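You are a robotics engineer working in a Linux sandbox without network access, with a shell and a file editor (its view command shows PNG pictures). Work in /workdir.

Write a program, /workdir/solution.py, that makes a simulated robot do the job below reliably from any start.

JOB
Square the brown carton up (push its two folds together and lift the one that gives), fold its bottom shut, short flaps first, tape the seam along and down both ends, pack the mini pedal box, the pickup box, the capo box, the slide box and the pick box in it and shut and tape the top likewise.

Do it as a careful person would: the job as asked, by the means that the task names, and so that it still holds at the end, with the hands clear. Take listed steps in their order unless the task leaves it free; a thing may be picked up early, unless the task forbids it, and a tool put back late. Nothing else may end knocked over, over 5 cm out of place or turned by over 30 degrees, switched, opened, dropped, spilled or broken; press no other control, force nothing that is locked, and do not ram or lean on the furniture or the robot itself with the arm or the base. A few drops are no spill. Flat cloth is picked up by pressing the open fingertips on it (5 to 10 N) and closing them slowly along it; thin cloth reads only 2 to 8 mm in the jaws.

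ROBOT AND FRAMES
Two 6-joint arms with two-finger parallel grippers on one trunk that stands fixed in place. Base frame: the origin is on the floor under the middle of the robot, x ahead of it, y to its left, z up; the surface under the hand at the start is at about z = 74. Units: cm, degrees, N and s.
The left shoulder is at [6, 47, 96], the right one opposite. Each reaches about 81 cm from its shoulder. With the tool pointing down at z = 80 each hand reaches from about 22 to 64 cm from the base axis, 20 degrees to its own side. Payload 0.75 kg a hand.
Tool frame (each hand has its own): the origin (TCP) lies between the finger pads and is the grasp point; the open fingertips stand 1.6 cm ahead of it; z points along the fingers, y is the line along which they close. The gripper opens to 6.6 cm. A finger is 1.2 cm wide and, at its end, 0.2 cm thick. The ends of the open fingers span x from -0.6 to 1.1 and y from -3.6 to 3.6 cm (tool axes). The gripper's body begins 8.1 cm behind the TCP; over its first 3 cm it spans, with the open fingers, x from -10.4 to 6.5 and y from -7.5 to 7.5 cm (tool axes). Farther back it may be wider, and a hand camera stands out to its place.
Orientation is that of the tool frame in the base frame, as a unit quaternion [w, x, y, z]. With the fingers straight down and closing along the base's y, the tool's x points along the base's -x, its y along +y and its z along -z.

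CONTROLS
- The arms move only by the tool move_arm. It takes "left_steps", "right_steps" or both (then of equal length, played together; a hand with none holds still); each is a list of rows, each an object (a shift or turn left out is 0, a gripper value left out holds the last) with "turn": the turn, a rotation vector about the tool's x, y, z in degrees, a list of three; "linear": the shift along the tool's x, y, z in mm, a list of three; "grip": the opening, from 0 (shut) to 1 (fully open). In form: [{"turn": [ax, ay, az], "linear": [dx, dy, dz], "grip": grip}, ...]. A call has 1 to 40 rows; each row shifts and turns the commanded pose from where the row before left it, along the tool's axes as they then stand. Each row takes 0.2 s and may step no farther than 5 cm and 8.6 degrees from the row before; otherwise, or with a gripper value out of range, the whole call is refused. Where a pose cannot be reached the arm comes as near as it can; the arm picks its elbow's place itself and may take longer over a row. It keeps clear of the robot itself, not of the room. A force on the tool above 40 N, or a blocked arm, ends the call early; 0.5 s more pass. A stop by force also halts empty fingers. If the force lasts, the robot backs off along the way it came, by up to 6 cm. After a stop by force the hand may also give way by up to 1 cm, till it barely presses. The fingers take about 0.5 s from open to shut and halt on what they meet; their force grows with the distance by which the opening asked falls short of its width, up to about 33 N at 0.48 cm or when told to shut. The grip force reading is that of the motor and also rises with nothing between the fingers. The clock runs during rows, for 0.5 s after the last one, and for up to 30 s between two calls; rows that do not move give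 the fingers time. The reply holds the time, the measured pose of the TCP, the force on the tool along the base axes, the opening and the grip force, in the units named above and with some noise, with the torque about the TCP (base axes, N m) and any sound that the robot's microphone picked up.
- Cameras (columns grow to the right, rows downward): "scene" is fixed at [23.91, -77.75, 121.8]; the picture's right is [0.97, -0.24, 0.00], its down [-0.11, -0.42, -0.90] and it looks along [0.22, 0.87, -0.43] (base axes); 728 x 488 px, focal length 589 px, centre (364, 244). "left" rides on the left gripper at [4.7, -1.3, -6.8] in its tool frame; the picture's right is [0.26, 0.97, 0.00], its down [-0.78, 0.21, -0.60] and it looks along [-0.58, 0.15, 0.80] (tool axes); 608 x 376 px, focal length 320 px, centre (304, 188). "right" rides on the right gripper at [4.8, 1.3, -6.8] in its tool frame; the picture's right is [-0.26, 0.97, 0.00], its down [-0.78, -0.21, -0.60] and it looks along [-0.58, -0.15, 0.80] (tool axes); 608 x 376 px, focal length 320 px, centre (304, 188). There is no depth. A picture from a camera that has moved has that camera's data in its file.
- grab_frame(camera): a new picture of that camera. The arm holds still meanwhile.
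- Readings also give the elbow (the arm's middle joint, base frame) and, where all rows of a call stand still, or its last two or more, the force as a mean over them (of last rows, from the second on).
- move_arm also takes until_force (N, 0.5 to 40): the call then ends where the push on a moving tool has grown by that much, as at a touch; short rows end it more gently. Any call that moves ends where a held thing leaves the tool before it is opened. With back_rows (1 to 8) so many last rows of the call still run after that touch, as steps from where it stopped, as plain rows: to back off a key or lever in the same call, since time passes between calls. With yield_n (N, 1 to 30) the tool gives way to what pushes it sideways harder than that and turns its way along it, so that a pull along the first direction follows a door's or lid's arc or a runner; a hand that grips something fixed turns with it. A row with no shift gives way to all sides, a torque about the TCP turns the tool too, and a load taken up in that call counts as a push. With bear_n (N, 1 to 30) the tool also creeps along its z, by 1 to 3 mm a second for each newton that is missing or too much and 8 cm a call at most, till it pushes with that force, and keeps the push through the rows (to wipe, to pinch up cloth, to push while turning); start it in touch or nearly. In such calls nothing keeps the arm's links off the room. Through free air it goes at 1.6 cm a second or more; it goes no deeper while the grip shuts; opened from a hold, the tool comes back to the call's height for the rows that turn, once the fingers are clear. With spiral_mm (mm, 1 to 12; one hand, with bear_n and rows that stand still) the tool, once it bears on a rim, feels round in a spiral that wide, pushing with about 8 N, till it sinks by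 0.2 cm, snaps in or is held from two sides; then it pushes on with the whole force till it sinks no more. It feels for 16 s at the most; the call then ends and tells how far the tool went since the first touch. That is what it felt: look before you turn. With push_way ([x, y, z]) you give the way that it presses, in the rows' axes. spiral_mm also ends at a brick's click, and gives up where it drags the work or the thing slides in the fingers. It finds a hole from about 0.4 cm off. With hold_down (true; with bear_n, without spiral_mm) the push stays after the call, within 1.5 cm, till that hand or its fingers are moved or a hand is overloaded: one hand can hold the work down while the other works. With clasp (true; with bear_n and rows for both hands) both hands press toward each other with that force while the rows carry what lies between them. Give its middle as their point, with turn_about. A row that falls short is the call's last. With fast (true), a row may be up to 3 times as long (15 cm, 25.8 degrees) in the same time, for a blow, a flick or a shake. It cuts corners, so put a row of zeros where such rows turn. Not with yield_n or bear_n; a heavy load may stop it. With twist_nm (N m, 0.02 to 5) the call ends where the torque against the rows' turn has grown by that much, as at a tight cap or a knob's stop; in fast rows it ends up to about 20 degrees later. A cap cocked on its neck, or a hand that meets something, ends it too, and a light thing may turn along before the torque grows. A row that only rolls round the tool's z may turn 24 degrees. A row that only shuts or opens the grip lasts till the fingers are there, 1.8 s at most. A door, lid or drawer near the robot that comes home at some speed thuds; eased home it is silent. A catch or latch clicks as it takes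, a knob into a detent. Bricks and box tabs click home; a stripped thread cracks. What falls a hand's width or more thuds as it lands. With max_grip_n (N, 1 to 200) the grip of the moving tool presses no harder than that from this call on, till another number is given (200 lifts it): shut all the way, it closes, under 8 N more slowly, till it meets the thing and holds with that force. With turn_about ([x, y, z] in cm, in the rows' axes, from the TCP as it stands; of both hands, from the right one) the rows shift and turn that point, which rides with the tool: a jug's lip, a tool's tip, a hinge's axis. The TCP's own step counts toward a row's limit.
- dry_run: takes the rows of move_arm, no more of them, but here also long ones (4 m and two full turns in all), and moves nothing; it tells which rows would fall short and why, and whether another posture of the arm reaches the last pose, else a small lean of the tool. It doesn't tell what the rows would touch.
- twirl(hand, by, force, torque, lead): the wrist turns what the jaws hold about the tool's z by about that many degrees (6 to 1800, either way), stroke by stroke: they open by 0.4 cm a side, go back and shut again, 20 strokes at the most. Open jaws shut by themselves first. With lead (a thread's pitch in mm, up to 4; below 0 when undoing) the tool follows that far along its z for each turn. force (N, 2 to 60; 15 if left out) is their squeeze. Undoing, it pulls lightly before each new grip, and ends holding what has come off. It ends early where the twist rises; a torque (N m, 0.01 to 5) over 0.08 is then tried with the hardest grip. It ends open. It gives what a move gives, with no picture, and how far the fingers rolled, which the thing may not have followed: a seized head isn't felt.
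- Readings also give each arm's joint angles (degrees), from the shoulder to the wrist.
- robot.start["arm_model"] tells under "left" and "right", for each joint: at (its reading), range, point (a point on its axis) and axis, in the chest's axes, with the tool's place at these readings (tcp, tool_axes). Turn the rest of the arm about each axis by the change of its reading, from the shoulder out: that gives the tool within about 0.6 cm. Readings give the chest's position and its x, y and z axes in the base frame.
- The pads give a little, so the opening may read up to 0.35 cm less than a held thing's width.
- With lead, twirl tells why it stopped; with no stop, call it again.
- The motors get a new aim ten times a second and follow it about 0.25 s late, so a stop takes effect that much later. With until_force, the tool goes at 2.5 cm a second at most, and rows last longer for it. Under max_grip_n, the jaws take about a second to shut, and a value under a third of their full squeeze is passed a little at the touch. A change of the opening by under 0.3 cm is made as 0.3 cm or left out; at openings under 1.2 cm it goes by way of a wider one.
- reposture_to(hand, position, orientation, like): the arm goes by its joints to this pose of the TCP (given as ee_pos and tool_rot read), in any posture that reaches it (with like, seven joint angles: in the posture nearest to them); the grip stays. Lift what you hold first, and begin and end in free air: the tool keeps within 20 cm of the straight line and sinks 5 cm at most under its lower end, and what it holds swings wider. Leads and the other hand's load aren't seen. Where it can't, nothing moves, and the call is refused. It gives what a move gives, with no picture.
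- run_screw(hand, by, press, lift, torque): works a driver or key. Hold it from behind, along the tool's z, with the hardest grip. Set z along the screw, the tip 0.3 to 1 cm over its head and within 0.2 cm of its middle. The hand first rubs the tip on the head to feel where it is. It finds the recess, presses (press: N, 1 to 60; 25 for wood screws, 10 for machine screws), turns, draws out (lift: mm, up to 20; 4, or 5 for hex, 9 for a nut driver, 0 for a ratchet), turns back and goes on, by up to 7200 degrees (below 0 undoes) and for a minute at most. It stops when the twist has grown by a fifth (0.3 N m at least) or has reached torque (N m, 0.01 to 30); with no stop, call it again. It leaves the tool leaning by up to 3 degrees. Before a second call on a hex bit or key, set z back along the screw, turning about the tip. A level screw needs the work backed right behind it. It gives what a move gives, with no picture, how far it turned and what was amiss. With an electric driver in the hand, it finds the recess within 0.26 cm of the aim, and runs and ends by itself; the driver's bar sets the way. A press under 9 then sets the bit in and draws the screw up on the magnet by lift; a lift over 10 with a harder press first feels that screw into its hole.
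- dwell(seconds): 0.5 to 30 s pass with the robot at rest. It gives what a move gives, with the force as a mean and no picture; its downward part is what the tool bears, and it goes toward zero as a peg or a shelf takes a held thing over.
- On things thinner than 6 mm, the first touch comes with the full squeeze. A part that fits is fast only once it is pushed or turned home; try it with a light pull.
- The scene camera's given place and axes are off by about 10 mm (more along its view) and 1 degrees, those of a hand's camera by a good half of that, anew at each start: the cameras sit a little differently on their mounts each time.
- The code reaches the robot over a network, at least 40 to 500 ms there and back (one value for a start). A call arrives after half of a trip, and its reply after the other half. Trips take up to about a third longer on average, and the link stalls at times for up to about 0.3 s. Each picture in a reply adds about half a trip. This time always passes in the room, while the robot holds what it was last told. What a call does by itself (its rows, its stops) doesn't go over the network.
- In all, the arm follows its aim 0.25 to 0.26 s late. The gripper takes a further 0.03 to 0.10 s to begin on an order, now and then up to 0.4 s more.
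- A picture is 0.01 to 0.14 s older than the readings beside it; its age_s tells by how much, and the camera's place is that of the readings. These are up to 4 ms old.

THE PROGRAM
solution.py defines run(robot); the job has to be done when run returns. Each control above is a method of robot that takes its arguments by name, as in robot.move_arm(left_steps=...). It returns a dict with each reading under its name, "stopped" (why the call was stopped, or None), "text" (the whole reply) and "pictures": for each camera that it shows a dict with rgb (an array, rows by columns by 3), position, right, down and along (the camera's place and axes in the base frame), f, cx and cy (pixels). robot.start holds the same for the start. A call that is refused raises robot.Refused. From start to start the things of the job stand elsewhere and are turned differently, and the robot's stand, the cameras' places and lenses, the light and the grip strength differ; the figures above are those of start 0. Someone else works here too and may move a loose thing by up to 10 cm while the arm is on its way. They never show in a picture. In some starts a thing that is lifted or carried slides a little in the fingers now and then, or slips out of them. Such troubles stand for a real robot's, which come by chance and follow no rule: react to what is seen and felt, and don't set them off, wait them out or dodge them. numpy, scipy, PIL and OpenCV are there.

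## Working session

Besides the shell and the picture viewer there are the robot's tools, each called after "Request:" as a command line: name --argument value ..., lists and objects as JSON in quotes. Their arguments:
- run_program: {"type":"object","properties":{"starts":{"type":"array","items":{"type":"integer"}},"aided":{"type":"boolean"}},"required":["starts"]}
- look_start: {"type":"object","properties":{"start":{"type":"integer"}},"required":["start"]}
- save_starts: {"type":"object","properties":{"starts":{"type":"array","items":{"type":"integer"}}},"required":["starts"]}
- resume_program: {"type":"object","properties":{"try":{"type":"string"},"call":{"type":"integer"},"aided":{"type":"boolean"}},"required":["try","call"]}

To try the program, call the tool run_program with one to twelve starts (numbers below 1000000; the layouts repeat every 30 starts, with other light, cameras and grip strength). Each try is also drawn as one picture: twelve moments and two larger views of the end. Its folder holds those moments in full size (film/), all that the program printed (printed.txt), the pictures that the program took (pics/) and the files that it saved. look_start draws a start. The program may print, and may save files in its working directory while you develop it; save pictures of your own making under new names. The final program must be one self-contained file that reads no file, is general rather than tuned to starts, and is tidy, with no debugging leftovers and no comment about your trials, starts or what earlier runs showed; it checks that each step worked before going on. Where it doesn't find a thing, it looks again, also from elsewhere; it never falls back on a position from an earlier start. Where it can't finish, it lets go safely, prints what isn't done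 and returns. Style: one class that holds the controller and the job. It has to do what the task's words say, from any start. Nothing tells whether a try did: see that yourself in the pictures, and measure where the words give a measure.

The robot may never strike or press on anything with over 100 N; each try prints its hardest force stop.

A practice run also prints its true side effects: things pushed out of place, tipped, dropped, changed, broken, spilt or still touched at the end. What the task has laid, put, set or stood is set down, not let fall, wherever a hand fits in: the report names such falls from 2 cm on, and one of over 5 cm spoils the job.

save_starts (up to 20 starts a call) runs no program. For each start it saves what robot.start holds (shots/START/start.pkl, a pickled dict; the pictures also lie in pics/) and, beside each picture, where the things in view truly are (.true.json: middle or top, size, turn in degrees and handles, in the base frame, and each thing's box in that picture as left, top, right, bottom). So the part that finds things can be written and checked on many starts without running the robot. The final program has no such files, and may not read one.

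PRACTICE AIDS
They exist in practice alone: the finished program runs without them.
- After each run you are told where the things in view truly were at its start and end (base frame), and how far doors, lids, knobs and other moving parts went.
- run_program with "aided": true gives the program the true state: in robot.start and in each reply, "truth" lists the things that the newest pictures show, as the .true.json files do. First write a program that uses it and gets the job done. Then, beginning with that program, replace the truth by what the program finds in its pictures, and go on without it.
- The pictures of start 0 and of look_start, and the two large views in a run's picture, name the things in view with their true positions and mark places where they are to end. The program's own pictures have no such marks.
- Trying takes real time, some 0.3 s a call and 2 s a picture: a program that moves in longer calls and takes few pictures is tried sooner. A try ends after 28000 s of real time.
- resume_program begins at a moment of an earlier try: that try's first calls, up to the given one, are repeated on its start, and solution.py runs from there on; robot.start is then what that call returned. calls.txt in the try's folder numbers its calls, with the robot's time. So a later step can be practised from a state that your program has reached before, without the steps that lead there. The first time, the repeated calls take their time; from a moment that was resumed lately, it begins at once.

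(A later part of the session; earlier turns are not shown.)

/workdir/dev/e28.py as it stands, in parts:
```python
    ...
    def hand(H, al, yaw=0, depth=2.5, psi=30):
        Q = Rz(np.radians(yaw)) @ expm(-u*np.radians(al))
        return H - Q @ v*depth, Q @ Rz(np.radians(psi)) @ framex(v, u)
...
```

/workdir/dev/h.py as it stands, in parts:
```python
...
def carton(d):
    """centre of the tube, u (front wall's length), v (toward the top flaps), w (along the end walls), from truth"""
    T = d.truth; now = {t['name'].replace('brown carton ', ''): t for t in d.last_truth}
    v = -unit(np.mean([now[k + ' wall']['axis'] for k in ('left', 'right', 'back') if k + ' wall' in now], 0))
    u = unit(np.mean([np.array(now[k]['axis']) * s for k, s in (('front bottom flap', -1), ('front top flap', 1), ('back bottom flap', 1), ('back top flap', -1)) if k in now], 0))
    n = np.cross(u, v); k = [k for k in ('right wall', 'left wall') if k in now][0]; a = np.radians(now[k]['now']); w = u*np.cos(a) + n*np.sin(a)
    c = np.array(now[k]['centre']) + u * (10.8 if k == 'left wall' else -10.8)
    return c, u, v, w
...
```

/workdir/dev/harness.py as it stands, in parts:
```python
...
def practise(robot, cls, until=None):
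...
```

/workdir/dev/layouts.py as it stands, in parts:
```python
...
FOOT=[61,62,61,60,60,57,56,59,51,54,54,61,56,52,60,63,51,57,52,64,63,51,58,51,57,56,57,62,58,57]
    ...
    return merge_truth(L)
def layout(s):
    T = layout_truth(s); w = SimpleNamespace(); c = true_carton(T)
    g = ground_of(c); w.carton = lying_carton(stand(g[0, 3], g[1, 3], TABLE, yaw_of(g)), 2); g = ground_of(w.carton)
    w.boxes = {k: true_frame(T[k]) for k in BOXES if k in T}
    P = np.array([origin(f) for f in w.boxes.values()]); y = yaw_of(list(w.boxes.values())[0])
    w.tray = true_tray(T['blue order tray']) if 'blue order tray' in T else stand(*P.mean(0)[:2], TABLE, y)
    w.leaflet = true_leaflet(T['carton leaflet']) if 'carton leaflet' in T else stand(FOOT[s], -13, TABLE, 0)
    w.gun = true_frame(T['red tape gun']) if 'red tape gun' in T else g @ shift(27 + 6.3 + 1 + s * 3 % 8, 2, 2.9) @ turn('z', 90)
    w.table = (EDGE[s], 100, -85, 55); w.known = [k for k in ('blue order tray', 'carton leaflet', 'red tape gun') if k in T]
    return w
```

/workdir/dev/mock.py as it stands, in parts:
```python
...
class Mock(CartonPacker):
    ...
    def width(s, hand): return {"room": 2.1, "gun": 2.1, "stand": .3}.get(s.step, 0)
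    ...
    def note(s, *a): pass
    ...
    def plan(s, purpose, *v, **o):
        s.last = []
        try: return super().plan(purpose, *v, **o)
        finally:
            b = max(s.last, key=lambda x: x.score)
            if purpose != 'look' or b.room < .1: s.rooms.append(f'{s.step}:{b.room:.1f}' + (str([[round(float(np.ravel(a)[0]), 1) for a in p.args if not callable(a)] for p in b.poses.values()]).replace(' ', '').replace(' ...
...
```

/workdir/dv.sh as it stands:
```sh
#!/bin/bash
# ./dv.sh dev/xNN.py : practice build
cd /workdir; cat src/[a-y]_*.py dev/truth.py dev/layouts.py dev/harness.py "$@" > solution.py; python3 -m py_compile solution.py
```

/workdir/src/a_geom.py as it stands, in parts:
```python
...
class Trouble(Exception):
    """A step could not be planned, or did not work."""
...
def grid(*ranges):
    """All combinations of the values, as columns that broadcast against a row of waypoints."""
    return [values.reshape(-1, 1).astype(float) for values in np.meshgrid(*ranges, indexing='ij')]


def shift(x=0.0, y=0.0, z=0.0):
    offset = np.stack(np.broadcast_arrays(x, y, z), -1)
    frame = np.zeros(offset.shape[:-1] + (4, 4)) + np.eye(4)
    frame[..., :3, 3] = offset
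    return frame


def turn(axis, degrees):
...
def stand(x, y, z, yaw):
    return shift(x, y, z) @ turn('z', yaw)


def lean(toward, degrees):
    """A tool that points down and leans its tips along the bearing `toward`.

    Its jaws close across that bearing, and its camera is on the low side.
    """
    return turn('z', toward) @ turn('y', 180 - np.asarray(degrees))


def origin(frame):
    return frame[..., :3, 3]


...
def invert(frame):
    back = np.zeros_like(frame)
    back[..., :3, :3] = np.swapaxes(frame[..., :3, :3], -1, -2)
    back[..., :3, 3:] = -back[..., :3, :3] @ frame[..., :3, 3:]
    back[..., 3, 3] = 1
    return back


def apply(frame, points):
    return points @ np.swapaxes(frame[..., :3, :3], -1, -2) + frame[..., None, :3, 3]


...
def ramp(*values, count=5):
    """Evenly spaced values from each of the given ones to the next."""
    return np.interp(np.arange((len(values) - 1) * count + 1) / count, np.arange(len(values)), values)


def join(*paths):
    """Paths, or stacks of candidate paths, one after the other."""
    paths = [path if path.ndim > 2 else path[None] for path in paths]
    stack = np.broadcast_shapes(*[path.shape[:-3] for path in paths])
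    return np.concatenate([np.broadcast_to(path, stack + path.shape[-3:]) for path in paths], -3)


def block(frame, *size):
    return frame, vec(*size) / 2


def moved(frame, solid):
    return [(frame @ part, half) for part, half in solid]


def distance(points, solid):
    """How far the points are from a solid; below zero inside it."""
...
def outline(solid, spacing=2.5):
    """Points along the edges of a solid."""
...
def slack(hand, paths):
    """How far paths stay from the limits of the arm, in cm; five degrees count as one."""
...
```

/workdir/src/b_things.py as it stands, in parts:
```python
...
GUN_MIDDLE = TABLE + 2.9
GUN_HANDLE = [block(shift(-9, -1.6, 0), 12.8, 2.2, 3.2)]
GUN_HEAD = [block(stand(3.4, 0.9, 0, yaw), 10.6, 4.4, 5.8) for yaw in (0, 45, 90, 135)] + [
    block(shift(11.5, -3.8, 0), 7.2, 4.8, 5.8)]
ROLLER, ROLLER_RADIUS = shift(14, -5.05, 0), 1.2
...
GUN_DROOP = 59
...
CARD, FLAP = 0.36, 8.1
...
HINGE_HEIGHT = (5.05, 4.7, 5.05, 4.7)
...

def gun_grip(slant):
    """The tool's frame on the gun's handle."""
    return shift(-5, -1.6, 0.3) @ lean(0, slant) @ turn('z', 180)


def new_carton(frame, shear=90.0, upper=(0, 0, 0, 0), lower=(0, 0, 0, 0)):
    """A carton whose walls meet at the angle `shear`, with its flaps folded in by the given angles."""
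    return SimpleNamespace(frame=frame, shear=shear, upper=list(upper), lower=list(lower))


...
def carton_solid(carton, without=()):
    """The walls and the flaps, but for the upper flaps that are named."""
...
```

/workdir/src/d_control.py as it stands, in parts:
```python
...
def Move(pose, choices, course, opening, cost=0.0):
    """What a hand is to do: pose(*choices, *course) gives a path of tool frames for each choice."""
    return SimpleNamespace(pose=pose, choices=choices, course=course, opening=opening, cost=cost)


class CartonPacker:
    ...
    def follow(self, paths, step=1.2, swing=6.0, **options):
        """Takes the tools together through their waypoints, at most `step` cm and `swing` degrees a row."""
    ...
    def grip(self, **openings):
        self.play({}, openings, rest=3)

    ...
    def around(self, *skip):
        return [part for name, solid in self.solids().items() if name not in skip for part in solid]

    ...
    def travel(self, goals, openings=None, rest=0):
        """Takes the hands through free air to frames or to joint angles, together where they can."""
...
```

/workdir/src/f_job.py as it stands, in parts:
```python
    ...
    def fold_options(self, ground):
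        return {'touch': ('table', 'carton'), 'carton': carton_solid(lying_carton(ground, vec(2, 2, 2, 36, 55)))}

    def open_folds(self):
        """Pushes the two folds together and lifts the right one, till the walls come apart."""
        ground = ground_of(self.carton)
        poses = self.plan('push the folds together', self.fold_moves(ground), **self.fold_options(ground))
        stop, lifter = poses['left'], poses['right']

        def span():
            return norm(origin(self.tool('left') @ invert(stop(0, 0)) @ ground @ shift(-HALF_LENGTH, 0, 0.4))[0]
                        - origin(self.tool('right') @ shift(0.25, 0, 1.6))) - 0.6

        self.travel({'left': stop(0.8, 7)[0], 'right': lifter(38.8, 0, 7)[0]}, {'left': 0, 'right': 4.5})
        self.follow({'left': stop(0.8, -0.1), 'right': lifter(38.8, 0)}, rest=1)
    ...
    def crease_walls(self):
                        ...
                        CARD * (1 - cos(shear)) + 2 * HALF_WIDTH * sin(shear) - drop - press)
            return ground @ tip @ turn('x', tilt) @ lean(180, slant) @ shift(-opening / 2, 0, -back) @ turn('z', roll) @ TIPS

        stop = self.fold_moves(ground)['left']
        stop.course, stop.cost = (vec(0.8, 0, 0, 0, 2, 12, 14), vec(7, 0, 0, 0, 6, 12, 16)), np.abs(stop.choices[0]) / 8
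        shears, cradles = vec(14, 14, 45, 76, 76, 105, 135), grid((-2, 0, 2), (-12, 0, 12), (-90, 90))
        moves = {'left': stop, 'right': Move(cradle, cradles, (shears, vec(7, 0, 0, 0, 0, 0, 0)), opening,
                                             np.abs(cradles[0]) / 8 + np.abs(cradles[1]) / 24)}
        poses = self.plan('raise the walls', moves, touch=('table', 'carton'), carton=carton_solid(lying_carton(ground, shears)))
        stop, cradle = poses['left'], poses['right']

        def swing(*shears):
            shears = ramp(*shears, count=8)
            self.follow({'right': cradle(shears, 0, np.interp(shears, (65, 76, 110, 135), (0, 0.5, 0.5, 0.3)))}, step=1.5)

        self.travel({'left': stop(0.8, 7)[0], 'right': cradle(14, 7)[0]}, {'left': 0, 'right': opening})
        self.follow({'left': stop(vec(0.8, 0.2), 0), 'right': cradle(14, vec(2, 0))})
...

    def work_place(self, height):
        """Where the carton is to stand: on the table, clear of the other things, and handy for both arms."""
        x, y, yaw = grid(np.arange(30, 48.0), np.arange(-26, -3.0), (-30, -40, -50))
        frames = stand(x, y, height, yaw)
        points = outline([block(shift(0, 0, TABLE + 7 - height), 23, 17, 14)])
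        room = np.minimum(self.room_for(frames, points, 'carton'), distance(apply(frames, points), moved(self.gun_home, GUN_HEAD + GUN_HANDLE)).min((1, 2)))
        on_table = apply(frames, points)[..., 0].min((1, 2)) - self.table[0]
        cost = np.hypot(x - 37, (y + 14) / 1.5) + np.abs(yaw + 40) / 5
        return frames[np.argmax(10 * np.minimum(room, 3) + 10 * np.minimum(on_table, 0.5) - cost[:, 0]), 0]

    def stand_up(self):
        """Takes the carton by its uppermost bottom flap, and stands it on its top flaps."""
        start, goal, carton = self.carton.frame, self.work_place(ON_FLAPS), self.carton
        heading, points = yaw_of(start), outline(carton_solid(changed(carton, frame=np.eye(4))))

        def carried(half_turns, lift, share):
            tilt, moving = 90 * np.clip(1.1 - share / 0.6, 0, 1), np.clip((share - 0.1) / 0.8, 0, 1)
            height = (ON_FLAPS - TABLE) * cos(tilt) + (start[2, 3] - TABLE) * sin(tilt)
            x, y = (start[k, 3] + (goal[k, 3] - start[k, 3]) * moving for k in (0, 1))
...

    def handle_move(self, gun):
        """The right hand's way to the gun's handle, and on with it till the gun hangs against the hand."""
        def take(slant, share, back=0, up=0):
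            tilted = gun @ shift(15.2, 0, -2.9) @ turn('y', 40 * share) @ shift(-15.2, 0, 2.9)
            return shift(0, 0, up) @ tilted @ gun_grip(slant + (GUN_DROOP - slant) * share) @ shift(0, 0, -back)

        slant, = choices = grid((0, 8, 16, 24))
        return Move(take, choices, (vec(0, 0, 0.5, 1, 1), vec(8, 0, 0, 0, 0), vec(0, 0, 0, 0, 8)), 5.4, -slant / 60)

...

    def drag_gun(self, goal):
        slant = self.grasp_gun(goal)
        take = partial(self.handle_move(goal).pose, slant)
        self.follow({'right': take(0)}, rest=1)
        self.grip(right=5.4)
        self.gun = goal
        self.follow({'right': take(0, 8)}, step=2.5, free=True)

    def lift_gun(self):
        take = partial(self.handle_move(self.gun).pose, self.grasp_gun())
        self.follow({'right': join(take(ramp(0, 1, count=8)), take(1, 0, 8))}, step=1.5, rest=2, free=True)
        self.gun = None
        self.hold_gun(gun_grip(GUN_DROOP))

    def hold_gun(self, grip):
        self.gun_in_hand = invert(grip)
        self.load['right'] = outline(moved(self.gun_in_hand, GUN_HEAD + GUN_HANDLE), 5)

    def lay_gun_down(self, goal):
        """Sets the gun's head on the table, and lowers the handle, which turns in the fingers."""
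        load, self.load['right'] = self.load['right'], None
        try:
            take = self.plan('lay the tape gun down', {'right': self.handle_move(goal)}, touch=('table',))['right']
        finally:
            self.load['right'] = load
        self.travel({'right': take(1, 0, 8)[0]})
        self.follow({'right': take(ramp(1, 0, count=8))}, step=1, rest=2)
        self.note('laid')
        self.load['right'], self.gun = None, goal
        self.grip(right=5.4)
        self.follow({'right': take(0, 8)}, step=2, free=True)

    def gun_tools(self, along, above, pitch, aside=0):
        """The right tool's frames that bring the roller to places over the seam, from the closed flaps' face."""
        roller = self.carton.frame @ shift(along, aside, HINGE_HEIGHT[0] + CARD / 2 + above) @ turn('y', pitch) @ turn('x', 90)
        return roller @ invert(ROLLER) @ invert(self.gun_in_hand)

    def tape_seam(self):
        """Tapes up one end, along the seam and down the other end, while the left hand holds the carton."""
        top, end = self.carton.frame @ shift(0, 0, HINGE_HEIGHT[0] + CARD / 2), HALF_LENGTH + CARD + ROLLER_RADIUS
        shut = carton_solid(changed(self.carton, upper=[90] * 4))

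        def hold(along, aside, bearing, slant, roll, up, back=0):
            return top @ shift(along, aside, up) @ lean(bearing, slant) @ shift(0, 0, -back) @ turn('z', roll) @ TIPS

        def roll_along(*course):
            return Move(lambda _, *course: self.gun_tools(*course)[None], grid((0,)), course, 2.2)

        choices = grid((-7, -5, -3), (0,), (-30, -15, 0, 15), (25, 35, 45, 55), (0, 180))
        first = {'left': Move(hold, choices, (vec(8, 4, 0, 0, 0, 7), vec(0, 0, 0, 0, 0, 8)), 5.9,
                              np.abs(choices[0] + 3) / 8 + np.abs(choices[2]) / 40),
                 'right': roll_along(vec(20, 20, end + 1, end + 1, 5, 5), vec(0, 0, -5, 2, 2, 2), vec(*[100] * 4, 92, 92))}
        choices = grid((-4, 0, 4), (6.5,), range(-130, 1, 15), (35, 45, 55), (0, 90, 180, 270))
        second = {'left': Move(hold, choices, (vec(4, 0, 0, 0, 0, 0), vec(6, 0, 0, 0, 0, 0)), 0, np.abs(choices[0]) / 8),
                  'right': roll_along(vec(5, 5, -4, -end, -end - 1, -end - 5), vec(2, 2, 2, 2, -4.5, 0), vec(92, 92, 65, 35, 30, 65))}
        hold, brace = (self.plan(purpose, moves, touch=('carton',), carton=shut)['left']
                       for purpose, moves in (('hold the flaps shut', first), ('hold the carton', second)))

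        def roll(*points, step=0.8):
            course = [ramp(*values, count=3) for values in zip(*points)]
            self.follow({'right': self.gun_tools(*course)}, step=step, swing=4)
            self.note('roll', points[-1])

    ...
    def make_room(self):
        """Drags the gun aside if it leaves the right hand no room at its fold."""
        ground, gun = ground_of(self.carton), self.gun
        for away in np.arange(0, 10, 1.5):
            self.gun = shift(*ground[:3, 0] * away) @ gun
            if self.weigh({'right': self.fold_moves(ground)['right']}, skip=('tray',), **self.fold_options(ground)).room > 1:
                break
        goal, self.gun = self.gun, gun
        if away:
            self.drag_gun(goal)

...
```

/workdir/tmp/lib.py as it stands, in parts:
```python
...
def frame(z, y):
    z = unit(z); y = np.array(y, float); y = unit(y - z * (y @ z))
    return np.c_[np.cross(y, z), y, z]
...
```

View /workdir/tmp/s.png

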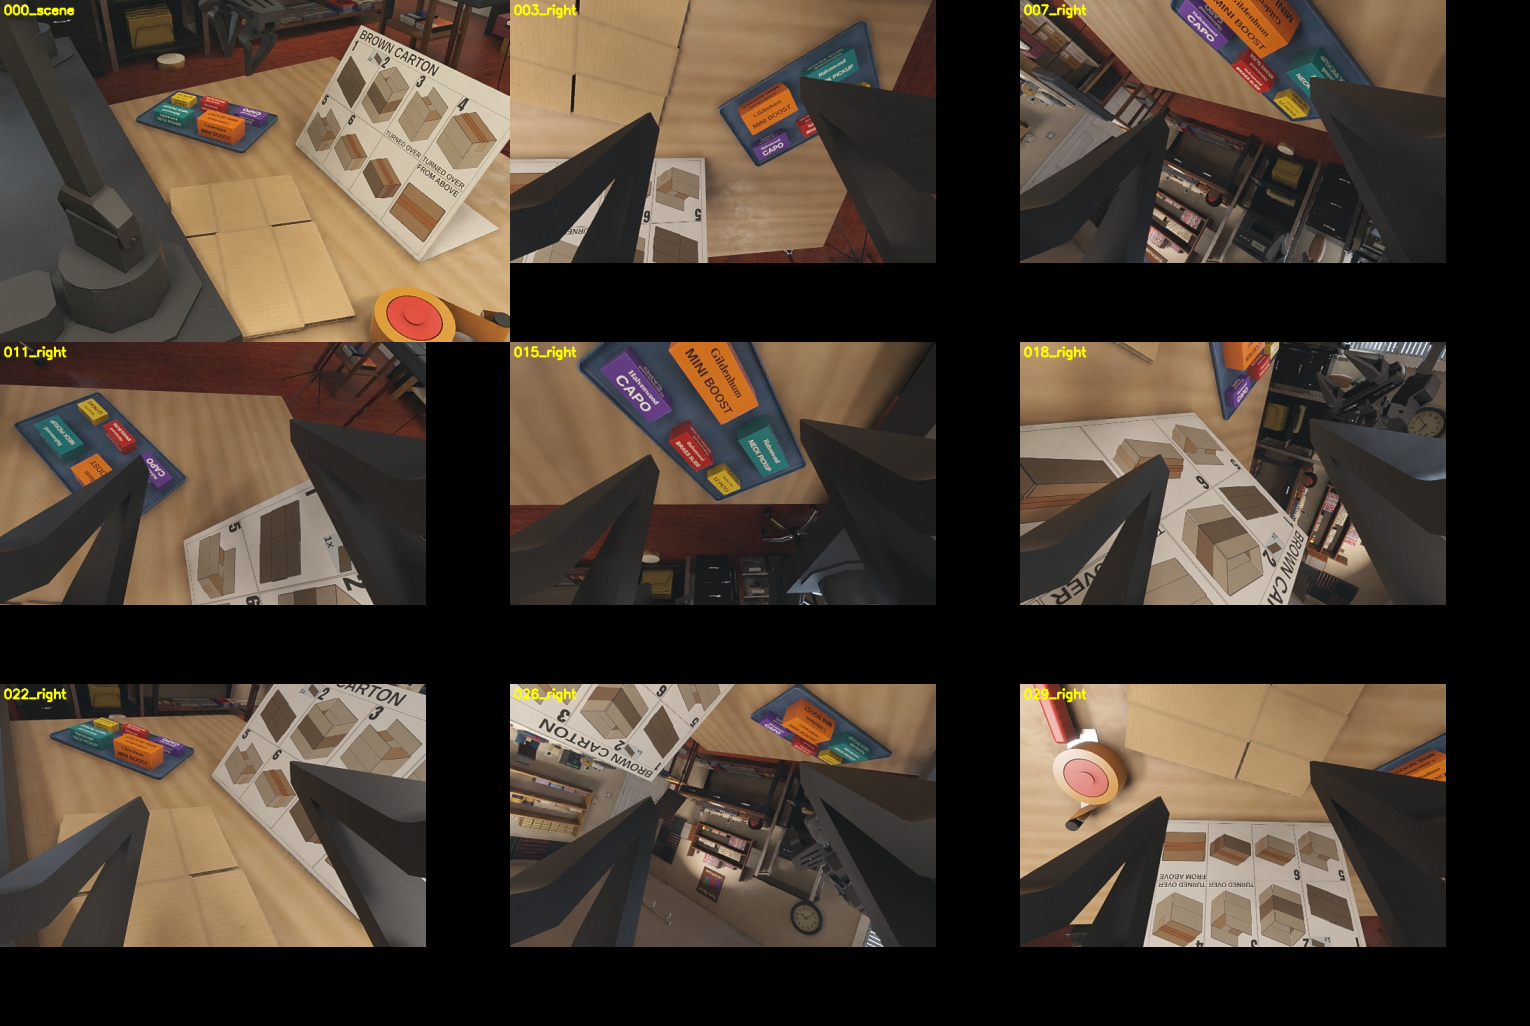

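```bash
cd /workdir; python3 - <<'E'
p='/workdir/src/f_job.py'; s=open(p).read()
old=s[s.index("    def handle_move("):s.index("    def hold_gun(")]
new='''    def drag_gun(self, goal):
        """Takes the gun by its handle and draws it over the table."""
        def take(slant, skew, roll, share, back=0):
            way = origin(goal) - origin(self.gun)
            gun = shift(share * way[0], share * way[1]) @ self.gun
            return gun @ gun_grip(slant, skew) @ turn('z', roll) @ shift(0, 0, -back)

        slant, skew, _ = choices = grid((0, 10), (-10, 0, 10), (0, 180))
        move = Move(take, choices, (vec(0, 0, 1, 1), vec(8, 0, 0, 8)), 5.4, np.abs(skew) / 8)
        take = self.plan('move the tape gun', {'right': move}, skip=('gun', 'handle'), touch=('table',))['right']
        self.grasp_handle(take)
        self.follow({'right': take(1)}, rest=1)
        self.grip(right=5.4)
        self.gun = take(1)[0] @ turn('z', -take.args[2][0]) @ invert(gun_grip(take.args[0][0]))
        self.follow({'right': take(1, 8)}, step=2.5, free=True)

    def grasp_handle(self, take):
        self.travel({'right': take(0, 8)[0]}, {'right': 5.4})
        self.follow({'right': take(0)}, step=1.5, rest=1)
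        self.grip(right=0)
        self.note('handle', self.width('right'))
        if not 1.7 < self.width('right') < 2.6:
            raise Trouble('the handle is not between the fingers')

    def plan_tilt(self, gun, purpose):
        """The right hand's way to the gun's handle, and on with it till the gun hangs against the hand."""
        def take(slant, skew, share, back=0, up=0):
            skewed = gun @ gun_grip(0, skew) @ invert(gun_grip(0))
            tilted = skewed @ shift(15.2, 0, -2.9) @ turn('y', 40 * share) @ shift(-15.2, 0, 2.9)
            return shift(0, 0, up) @ tilted @ gun_grip(slant + (GUN_DROOP - slant) * share) @ shift(0, 0, -back)

        slant, skew = choices = grid((0, 8, 16, 24), range(-15, 16, 5))
        course = vec(0, 0, 0.5, 1, 1), vec(8, 0, 0, 0, 0), vec(0, 0, 0, 0, 8)
        load, self.load['right'] = self.load['right'], None
        try:
            move = Move(take, choices, course, 5.4, np.abs(skew) / 12 - slant / 60)
            return self.plan(purpose, {'right': move}, skip=('gun', 'handle'), touch=('table',))['right']
        finally:
            self.load['right'] = load

    def lift_gun(self):
        take = self.plan_tilt(self.gun, 'take the tape gun')
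        self.grasp_handle(take)
        self.follow({'right': join(take(ramp(0, 1, count=8)), take(1, 0, 8))}, step=1.5, rest=2, free=True)
        self.gun = None
        self.hold_gun(gun_grip(GUN_DROOP))

'''
s=s.replace(old,new)
old=s[s.index("        load, self.load['right'] = self.load['right'], None\n        try:\n            take = self.plan('lay"):s.index("        self.travel({'right': take(1, 0, 8)[0]})")]
s=s.replace(old,"        take = self.plan_tilt(goal, 'lay the tape gun down')\n")
s=s.replace("-end, -end - 1, -end - 5)","-end, -end - 2, -end - 5)").replace("vec(20, 20, end + 1, end + 1, 5, 5)","vec(20, 20, end + 2, end + 2, 5, 5)").replace("vec(0, 0, -5, 2, 2, 2)","vec(0, 0, -5, 3, 3, 3)").replace("vec(2, 2, 2, 2, -4.5, 0)","vec(3, 3, 3, 3, -4.5, 0)")
s=s.replace("{'touch': ('table', 'carton'), 'carton'","{'touch': ('table', 'carton', 'tray'), 'carton'")
s=s.replace("touch=('table', 'carton'), carton=carton_solid(lying","touch=('table', 'carton', 'tray'), carton=carton_solid(lying")
s=s.replace(", skip=('tray',), **self.fold",", **self.fold")
open(p,'w').write(s)
p='/workdir/src/b_things.py'; s=open(p).read()
s=s.replace("def gun_grip(slant):","def gun_grip(slant, skew=0):").replace("@ lean(0, slant) @ turn('z', 180)","@ lean(skew, slant) @ turn('z', 180)")
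open(p,'w').write(s)
p='/workdir/dev/layouts.py'; s=open(p).read()
s=s.replace("else g @ shift(27 + 6.3 + 1 + s * 3 % 8, 2, 2.9) @ turn('z', 90)","else fake_gun(w.carton, s)")
s=s.replace("def layout(s):","""def fake_gun(c, s):
    P = outline(GUN_HEAD + GUN_HANDLE); S = carton_solid(c)
    for y in np.arange(-25, -90, -.5):
        g = stand(FOOT[s] - 15, y, GUN_MIDDLE, s * 7 % 30 - 15)
        if distance(apply(g, P), S).min() > 1 + s * 3 % 7 and y < c.frame[1, 3] - 15: return g
def layout(s):""")
open(p,'w').write(s)
E
export OMP_NUM_THREADS=1; time python3 dev/mock.py
```

```text
0 ok 250s cpu4 room:2.0 open:2.0 crease:1.3 stand:2.0 (40.0,-14.0,87.1,-40) short:1.0 long:1.1 gun:2.0 inhand:2.0 tape:1.2 tape:0.1 down:2.0
1 ok 255s cpu5 room:2.0 open:1.7 crease:1.3 stand:2.0 (40.0,-14.0,87.1,-40) short:1.0 long:1.1 gun:2.0 inhand:2.0 tape:1.2 tape:0.1 down:2.0
2 ok 253s cpu5 open:2.0 crease:1.3 stand:1.7 (37.0,-14.0,87.1,-40) short:1.1 long:1.0 gun:1.8 inhand:2.0 tape:1.5 tape:0.1 down:1.8
3 ok 262s cpu5 room:2.0 open:1.6 crease:1.3 stand:2.0 (37.0,-14.0,87.1,-40) short:1.1 long:1.0 gun:2.0 inhand:2.0 tape:1.5 tape:0.1 down:2.0
4 ok 267s cpu4 room:2.0 open:1.6 crease:1.3 stand:1.8 (38.0,-14.0,87.1,-40) short:1.1 long:1.1 gun:2.0 inhand:2.0 tape:1.5 tape:0.1 down:2.0
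5 ok 255s cpu5 room:2.0 open:1.4 crease:1.3 stand:2.0 (37.0,-14.0,87.1,-40) short:1.1 long:1.0 gun:2.0 inhand:2.0 tape:1.5 tape:0.1 down:1.9
6 ok 254s cpu5 open:2.0 crease:1.3 stand:1.7 (37.0,-14.0,87.1,-40) short:1.1 long:1.0 gun:2.0 inhand:2.0 tape:1.5 tape:0.1 down:2.0
7 ok 248s cpu5 open:2.0 crease:1.3 stand:2.0 (38.0,-14.0,87.1,-40) short:1.1 long:1.1 gun:2.0 inhand:2.0 tape:1.5 tape:0.1 down:2.0
8 TROUBLE tape: there is no room to hold the carton [643, 643, 38, 224] 181s cpu5 room:2.0 open:1.4 crease:1.3 stand:1.5 (35.0,-14.0,87.1,-50) short:1.1 long:1.1 gun:2.0 inhand:2.0 tape:1.5 tape:-1.4 {r:slack@4[97,67,11,-67,115,15]=-1.4 r:carton@4b148=-0.1}
9 ok 250s cpu5 open:1.4 crease:1.3 stand:1.7 (36.0,-14.0,87.1,-40) short:1.1 long:1.1 gun:2.0 inhand:2.0 tape:1.5 tape:0.1 down:2.0
10 ok 255s cpu5 room:2.0 open:1.2 crease:1.3 stand:1.7 (37.0,-14.0,87.1,-40) short:1.1 long:1.0 gun:2.0 inhand:2.0 tape:1.5 tape:0.1 down:2.0
11 ok 252s cpu4 open:1.9 crease:1.3 stand:1.7 (37.0,-14.0,87.1,-40) short:1.1 long:1.0 gun:1.8 inhand:2.0 tape:1.5 tape:0.1 down:1.8
12 ok 261s cpu5 room:2.0 open:1.7 crease:1.3 stand:2.0 (37.0,-16.0,87.1,-40) short:1.0 long:1.1 gun:2.0 inhand:2.0 tape:1.5 tape:0.1 down:2.0
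13 ok 256s cpu5 room:2.0 open:1.4 crease:1.3 stand:1.7 (36.0,-14.0,87.1,-40) short:1.1 long:1.1 gun:2.0 inhand:2.0 tape:1.5 tape:0.1 down:1.5
14 ok 264s cpu5 room:2.0 open:1.7 crease:1.3 stand:2.0 (37.0,-14.0,87.1,-40) short:1.1 long:1.0 gun:2.0 inhand:2.0 tape:1.5 tape:0.1 down:2.0
15 ok 242s cpu5 open:2.0 crease:1.3 stand:1.7 (39.0,-14.0,87.1,-40) short:1.1 long:1.1 gun:1.7 inhand:2.0 tape:1.5 tape:0.1 down:1.7
16 TROUBLE tape: there is no room to hold the carton [643, 643, 38, 224] 181s cpu5 open:1.4 crease:1.3 stand:1.7 (35.0,-14.0,87.1,-50) short:1.1 long:1.1 gun:2.0 inhand:2.0 tape:1.5 tape:-1.4 {r:slack@4[97,67,11,-67,115,15]=-1.4 r:carton@4b148=-0.1}
17 ok 264s cpu5 room:2.0 open:1.6 crease:1.3 stand:1.7 (37.0,-14.0,87.1,-40) short:1.1 long:1.0 gun:2.0 inhand:2.0 tape:1.5 tape:0.1 down:2.0
18 TROUBLE open: there is no room to push the folds together [375, 38, 224] 13s cpu0 room:2.0 open:-2.1 {r:platform@1b32=-2.1}
19 ok 269s cpu5 room:2.0 open:1.9 crease:1.3 stand:1.7 (39.0,-14.0,87.1,-40) short:1.1 long:1.1 gun:2.0 inhand:2.0 tape:1.5 tape:0.1 down:2.0
20 ok 262s cpu5 room:2.0 open:2.0 crease:1.3 stand:1.7 (40.0,-14.0,87.1,-40) short:1.0 long:1.1 gun:2.0 inhand:2.0 tape:1.2 tape:0.1 down:1.8
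21 TROUBLE tape: there is no room to hold the carton [643, 643, 38, 224] 193s cpu5 room:2.0 open:1.7 crease:1.3 stand:1.7 (35.0,-13.0,87.1,-50) short:1.1 long:1.1 gun:1.7 inhand:2.0 tape:1.5 tape:-2.4 {r:slack@4[97,67,11,-67,115,15]=-2.4 r:carton@3b146=0.4}
22 ok 254s cpu5 open:1.8 crease:1.3 stand:1.7 (37.0,-14.0,87.1,-40) short:1.1 long:1.0 gun:2.0 inhand:2.0 tape:1.5 tape:0.1 down:2.0
23 TROUBLE tape: there is no room to hold the carton [643, 643, 38, 224] 178s cpu4 room:2.0 open:1.7 crease:1.3 stand:1.5 (35.0,-14.0,87.1,-50) short:1.1 long:1.1 gun:2.0 inhand:2.0 tape:1.5 tape:-1.4 {r:slack@4[97,67,11,-67,115,15]=-1.4 r:carton@4b148=-0.1}
24 ok 243s cpu5 open:1.7 crease:1.3 stand:1.7 (37.0,-14.0,87.1,-40) short:1.1 long:1.0 gun:2.0 inhand:2.0 tape:1.5 tape:0.1 down:2.0
25 ok 263s cpu4 room:2.0 open:1.7 crease:1.3 stand:1.7 (37.0,-14.0,87.1,-40) short:1.1 long:1.0 gun:1.9 inhand:2.0 tape:1.5 tape:0.1 down:1.9
26 ok 261s cpu5 room:2.0 open:1.2 crease:1.3 stand:1.7 (37.0,-14.0,87.1,-40) short:1.1 long:1.0 gun:2.0 inhand:2.0 tape:1.5 tape:0.1 down:2.0
27 ok 263s cpu5 room:2.0 open:1.3 crease:1.3 stand:1.7 (39.0,-14.0,87.1,-40) short:1.1 long:1.1 gun:2.0 inhand:2.0 tape:1.5 tape:0.1 down:1.9
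28 ok 261s cpu5 room:2.0 open:1.6 crease:1.3 stand:1.7 (37.0,-15.0,87.1,-40) short:1.1 long:1.1 gun:2.0 inhand:2.0 tape:1.5 tape:0.1 down:2.0
29 ok 264s cpu5 room:2.0 open:1.2 crease:1.3 stand:1.7 (37.0,-14.0,87.1,-40) short:1.1 long:1.0 gun:2.0 inhand:2.0 tape:1.5 tape:0.1 down:1.8
real	2m18.644s
user	1m59.234s
sys	0m16.984s
```

```bash
cd /workdir; python3 - <<'E'
p='/workdir/src/f_job.py'; s=open(p).read()
old=s[s.index("    def work_place("):s.index("    def stand_up(")]
new='''    def work_place(self, height):
        """Where the carton is to stand: on the table, clear of the other things, and handy for taping."""
        x, y, yaw = grid(np.arange(30, 48.0), np.arange(-28, -3.0), range(-55, -24, 5))
        frames = stand(x, y, height, yaw)
        corners = apply(frames, outline([block(shift(0, 0, TABLE + 7 - height), 23, 17, 14)], 5))
        solids = self.around('table', 'carton') + moved(self.gun_home, GUN_HEAD + GUN_HANDLE)
        room = np.minimum(distance(corners, solids).min((1, 2)) - 1.5, corners[..., 0].min((1, 2)) - self.table[0] + 1)
        reach = slack('right', seam_tools(frames, invert(gun_grip(GUN_DROOP)), *SEAM))
        cost = np.hypot(x - 37, (y + 14) / 1.5) + np.abs(yaw + 40) / 5
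        return frames[np.argmax(10 * np.minimum(room, 1.5) + 10 * np.minimum(reach, 1.5) - cost[:, 0]), 0]

'''
s=s.replace(old,new)
old=s[s.index("    def gun_tools("):s.index("    def tape_seam(")]
s=s.replace(old,'''    def gun_tools(self, *course):
        return seam_tools(self.carton.frame, self.gun_in_hand, *course)

''')
s=s.replace("vec(5, 5, -4, -end, -end - 2, -end - 5)","vec(5, 5, -4, -end, -end - 2.5, -end - 5)").replace("vec(3, 3, 3, 3, -4.5, 0)","vec(3, 3, 3, 3.5, -4.5, 0)")
open(p,'w').write(s)
p='/workdir/src/b_things.py'; s=open(p).read()
s=s.replace("def new_carton(",'''def seam_tools(carton_frame, gun_in_hand, along, above, pitch):
    """The tool's frames that bring the roller to places along the seam, reckoned from the shut flaps' face."""
    roller = carton_frame @ shift(along, 0, HINGE_HEIGHT[0] + CARD / 2 + above) @ turn('y', pitch) @ turn('x', 90)
    return roller @ invert(ROLLER) @ invert(gun_in_hand)


def new_carton(''')
s=s.replace("\n\n\ndef gun_grip(","""
# The roller's way over the carton, in outline: along the seam, above it, and the gun's pitch.
SEAM = vec(17, 10, 5, -4, -12, -12, -15, -18), vec(-5, 0, 1, 1, 1, -5.5, -4.5, 5), vec(102, 102, 92, 65, 35, 30, 65, 65)


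def gun_grip(""")
open(p,'w').write(s)
E
export OMP_NUM_THREADS=1; python3 dev/mock.py 8 16 21 0 12 | cut -c1-250
cat > dev/x1.py <<'E'
class X(Dev):
    NOTES = ('open', 'over', 'pinch', 'stood', 'shorts', 'half', 'longs', 'tape', 'laid', 'handle')
def run(robot): practise(robot, X)
E
./dv.sh dev/x1.py
```

```text
8 TROUBLE tape: there is no room to hold the carton [642, 642, 38, 224] 183s cpu4 room:2.0 open:1.4 crease:1.3 stand:1.7 (35.0,-19.0,87.1,-55) short:0.6 long:0.5 gun:2.0 inhand:2.0 tape:1.5 tape:-0.7 {r:slack@4[95,59,25,-64,115,23]=0.3 r:carton@4b148
16 TROUBLE tape: there is no room to hold the carton [642, 642, 38, 224] 178s cpu4 open:1.4 crease:1.3 stand:1.7 (35.0,-19.0,87.1,-55) short:0.6 long:0.5 gun:2.0 inhand:2.0 tape:1.5 tape:-0.7 {r:slack@4[95,59,25,-64,115,23]=0.3 r:carton@4b148=0.6 apa
21 ok 263s cpu4 room:2.0 open:1.7 crease:1.3 stand:1.7 (35.0,-13.0,87.1,-40) short:1.1 long:1.1 gun:1.7 inhand:2.0 tape:1.5 tape:0.6 down:1.7
0 ok 250s cpu4 room:2.0 open:2.0 crease:1.3 stand:2.0 (40.0,-14.0,87.1,-40) short:1.0 long:1.1 gun:2.0 inhand:2.0 tape:1.2 tape:0.6 down:2.0
12 ok 261s cpu4 room:2.0 open:1.7 crease:1.3 stand:2.0 (37.0,-16.0,87.1,-40) short:1.0 long:1.1 gun:2.0 inhand:2.0 tape:1.5 tape:0.6 down:2.0
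```

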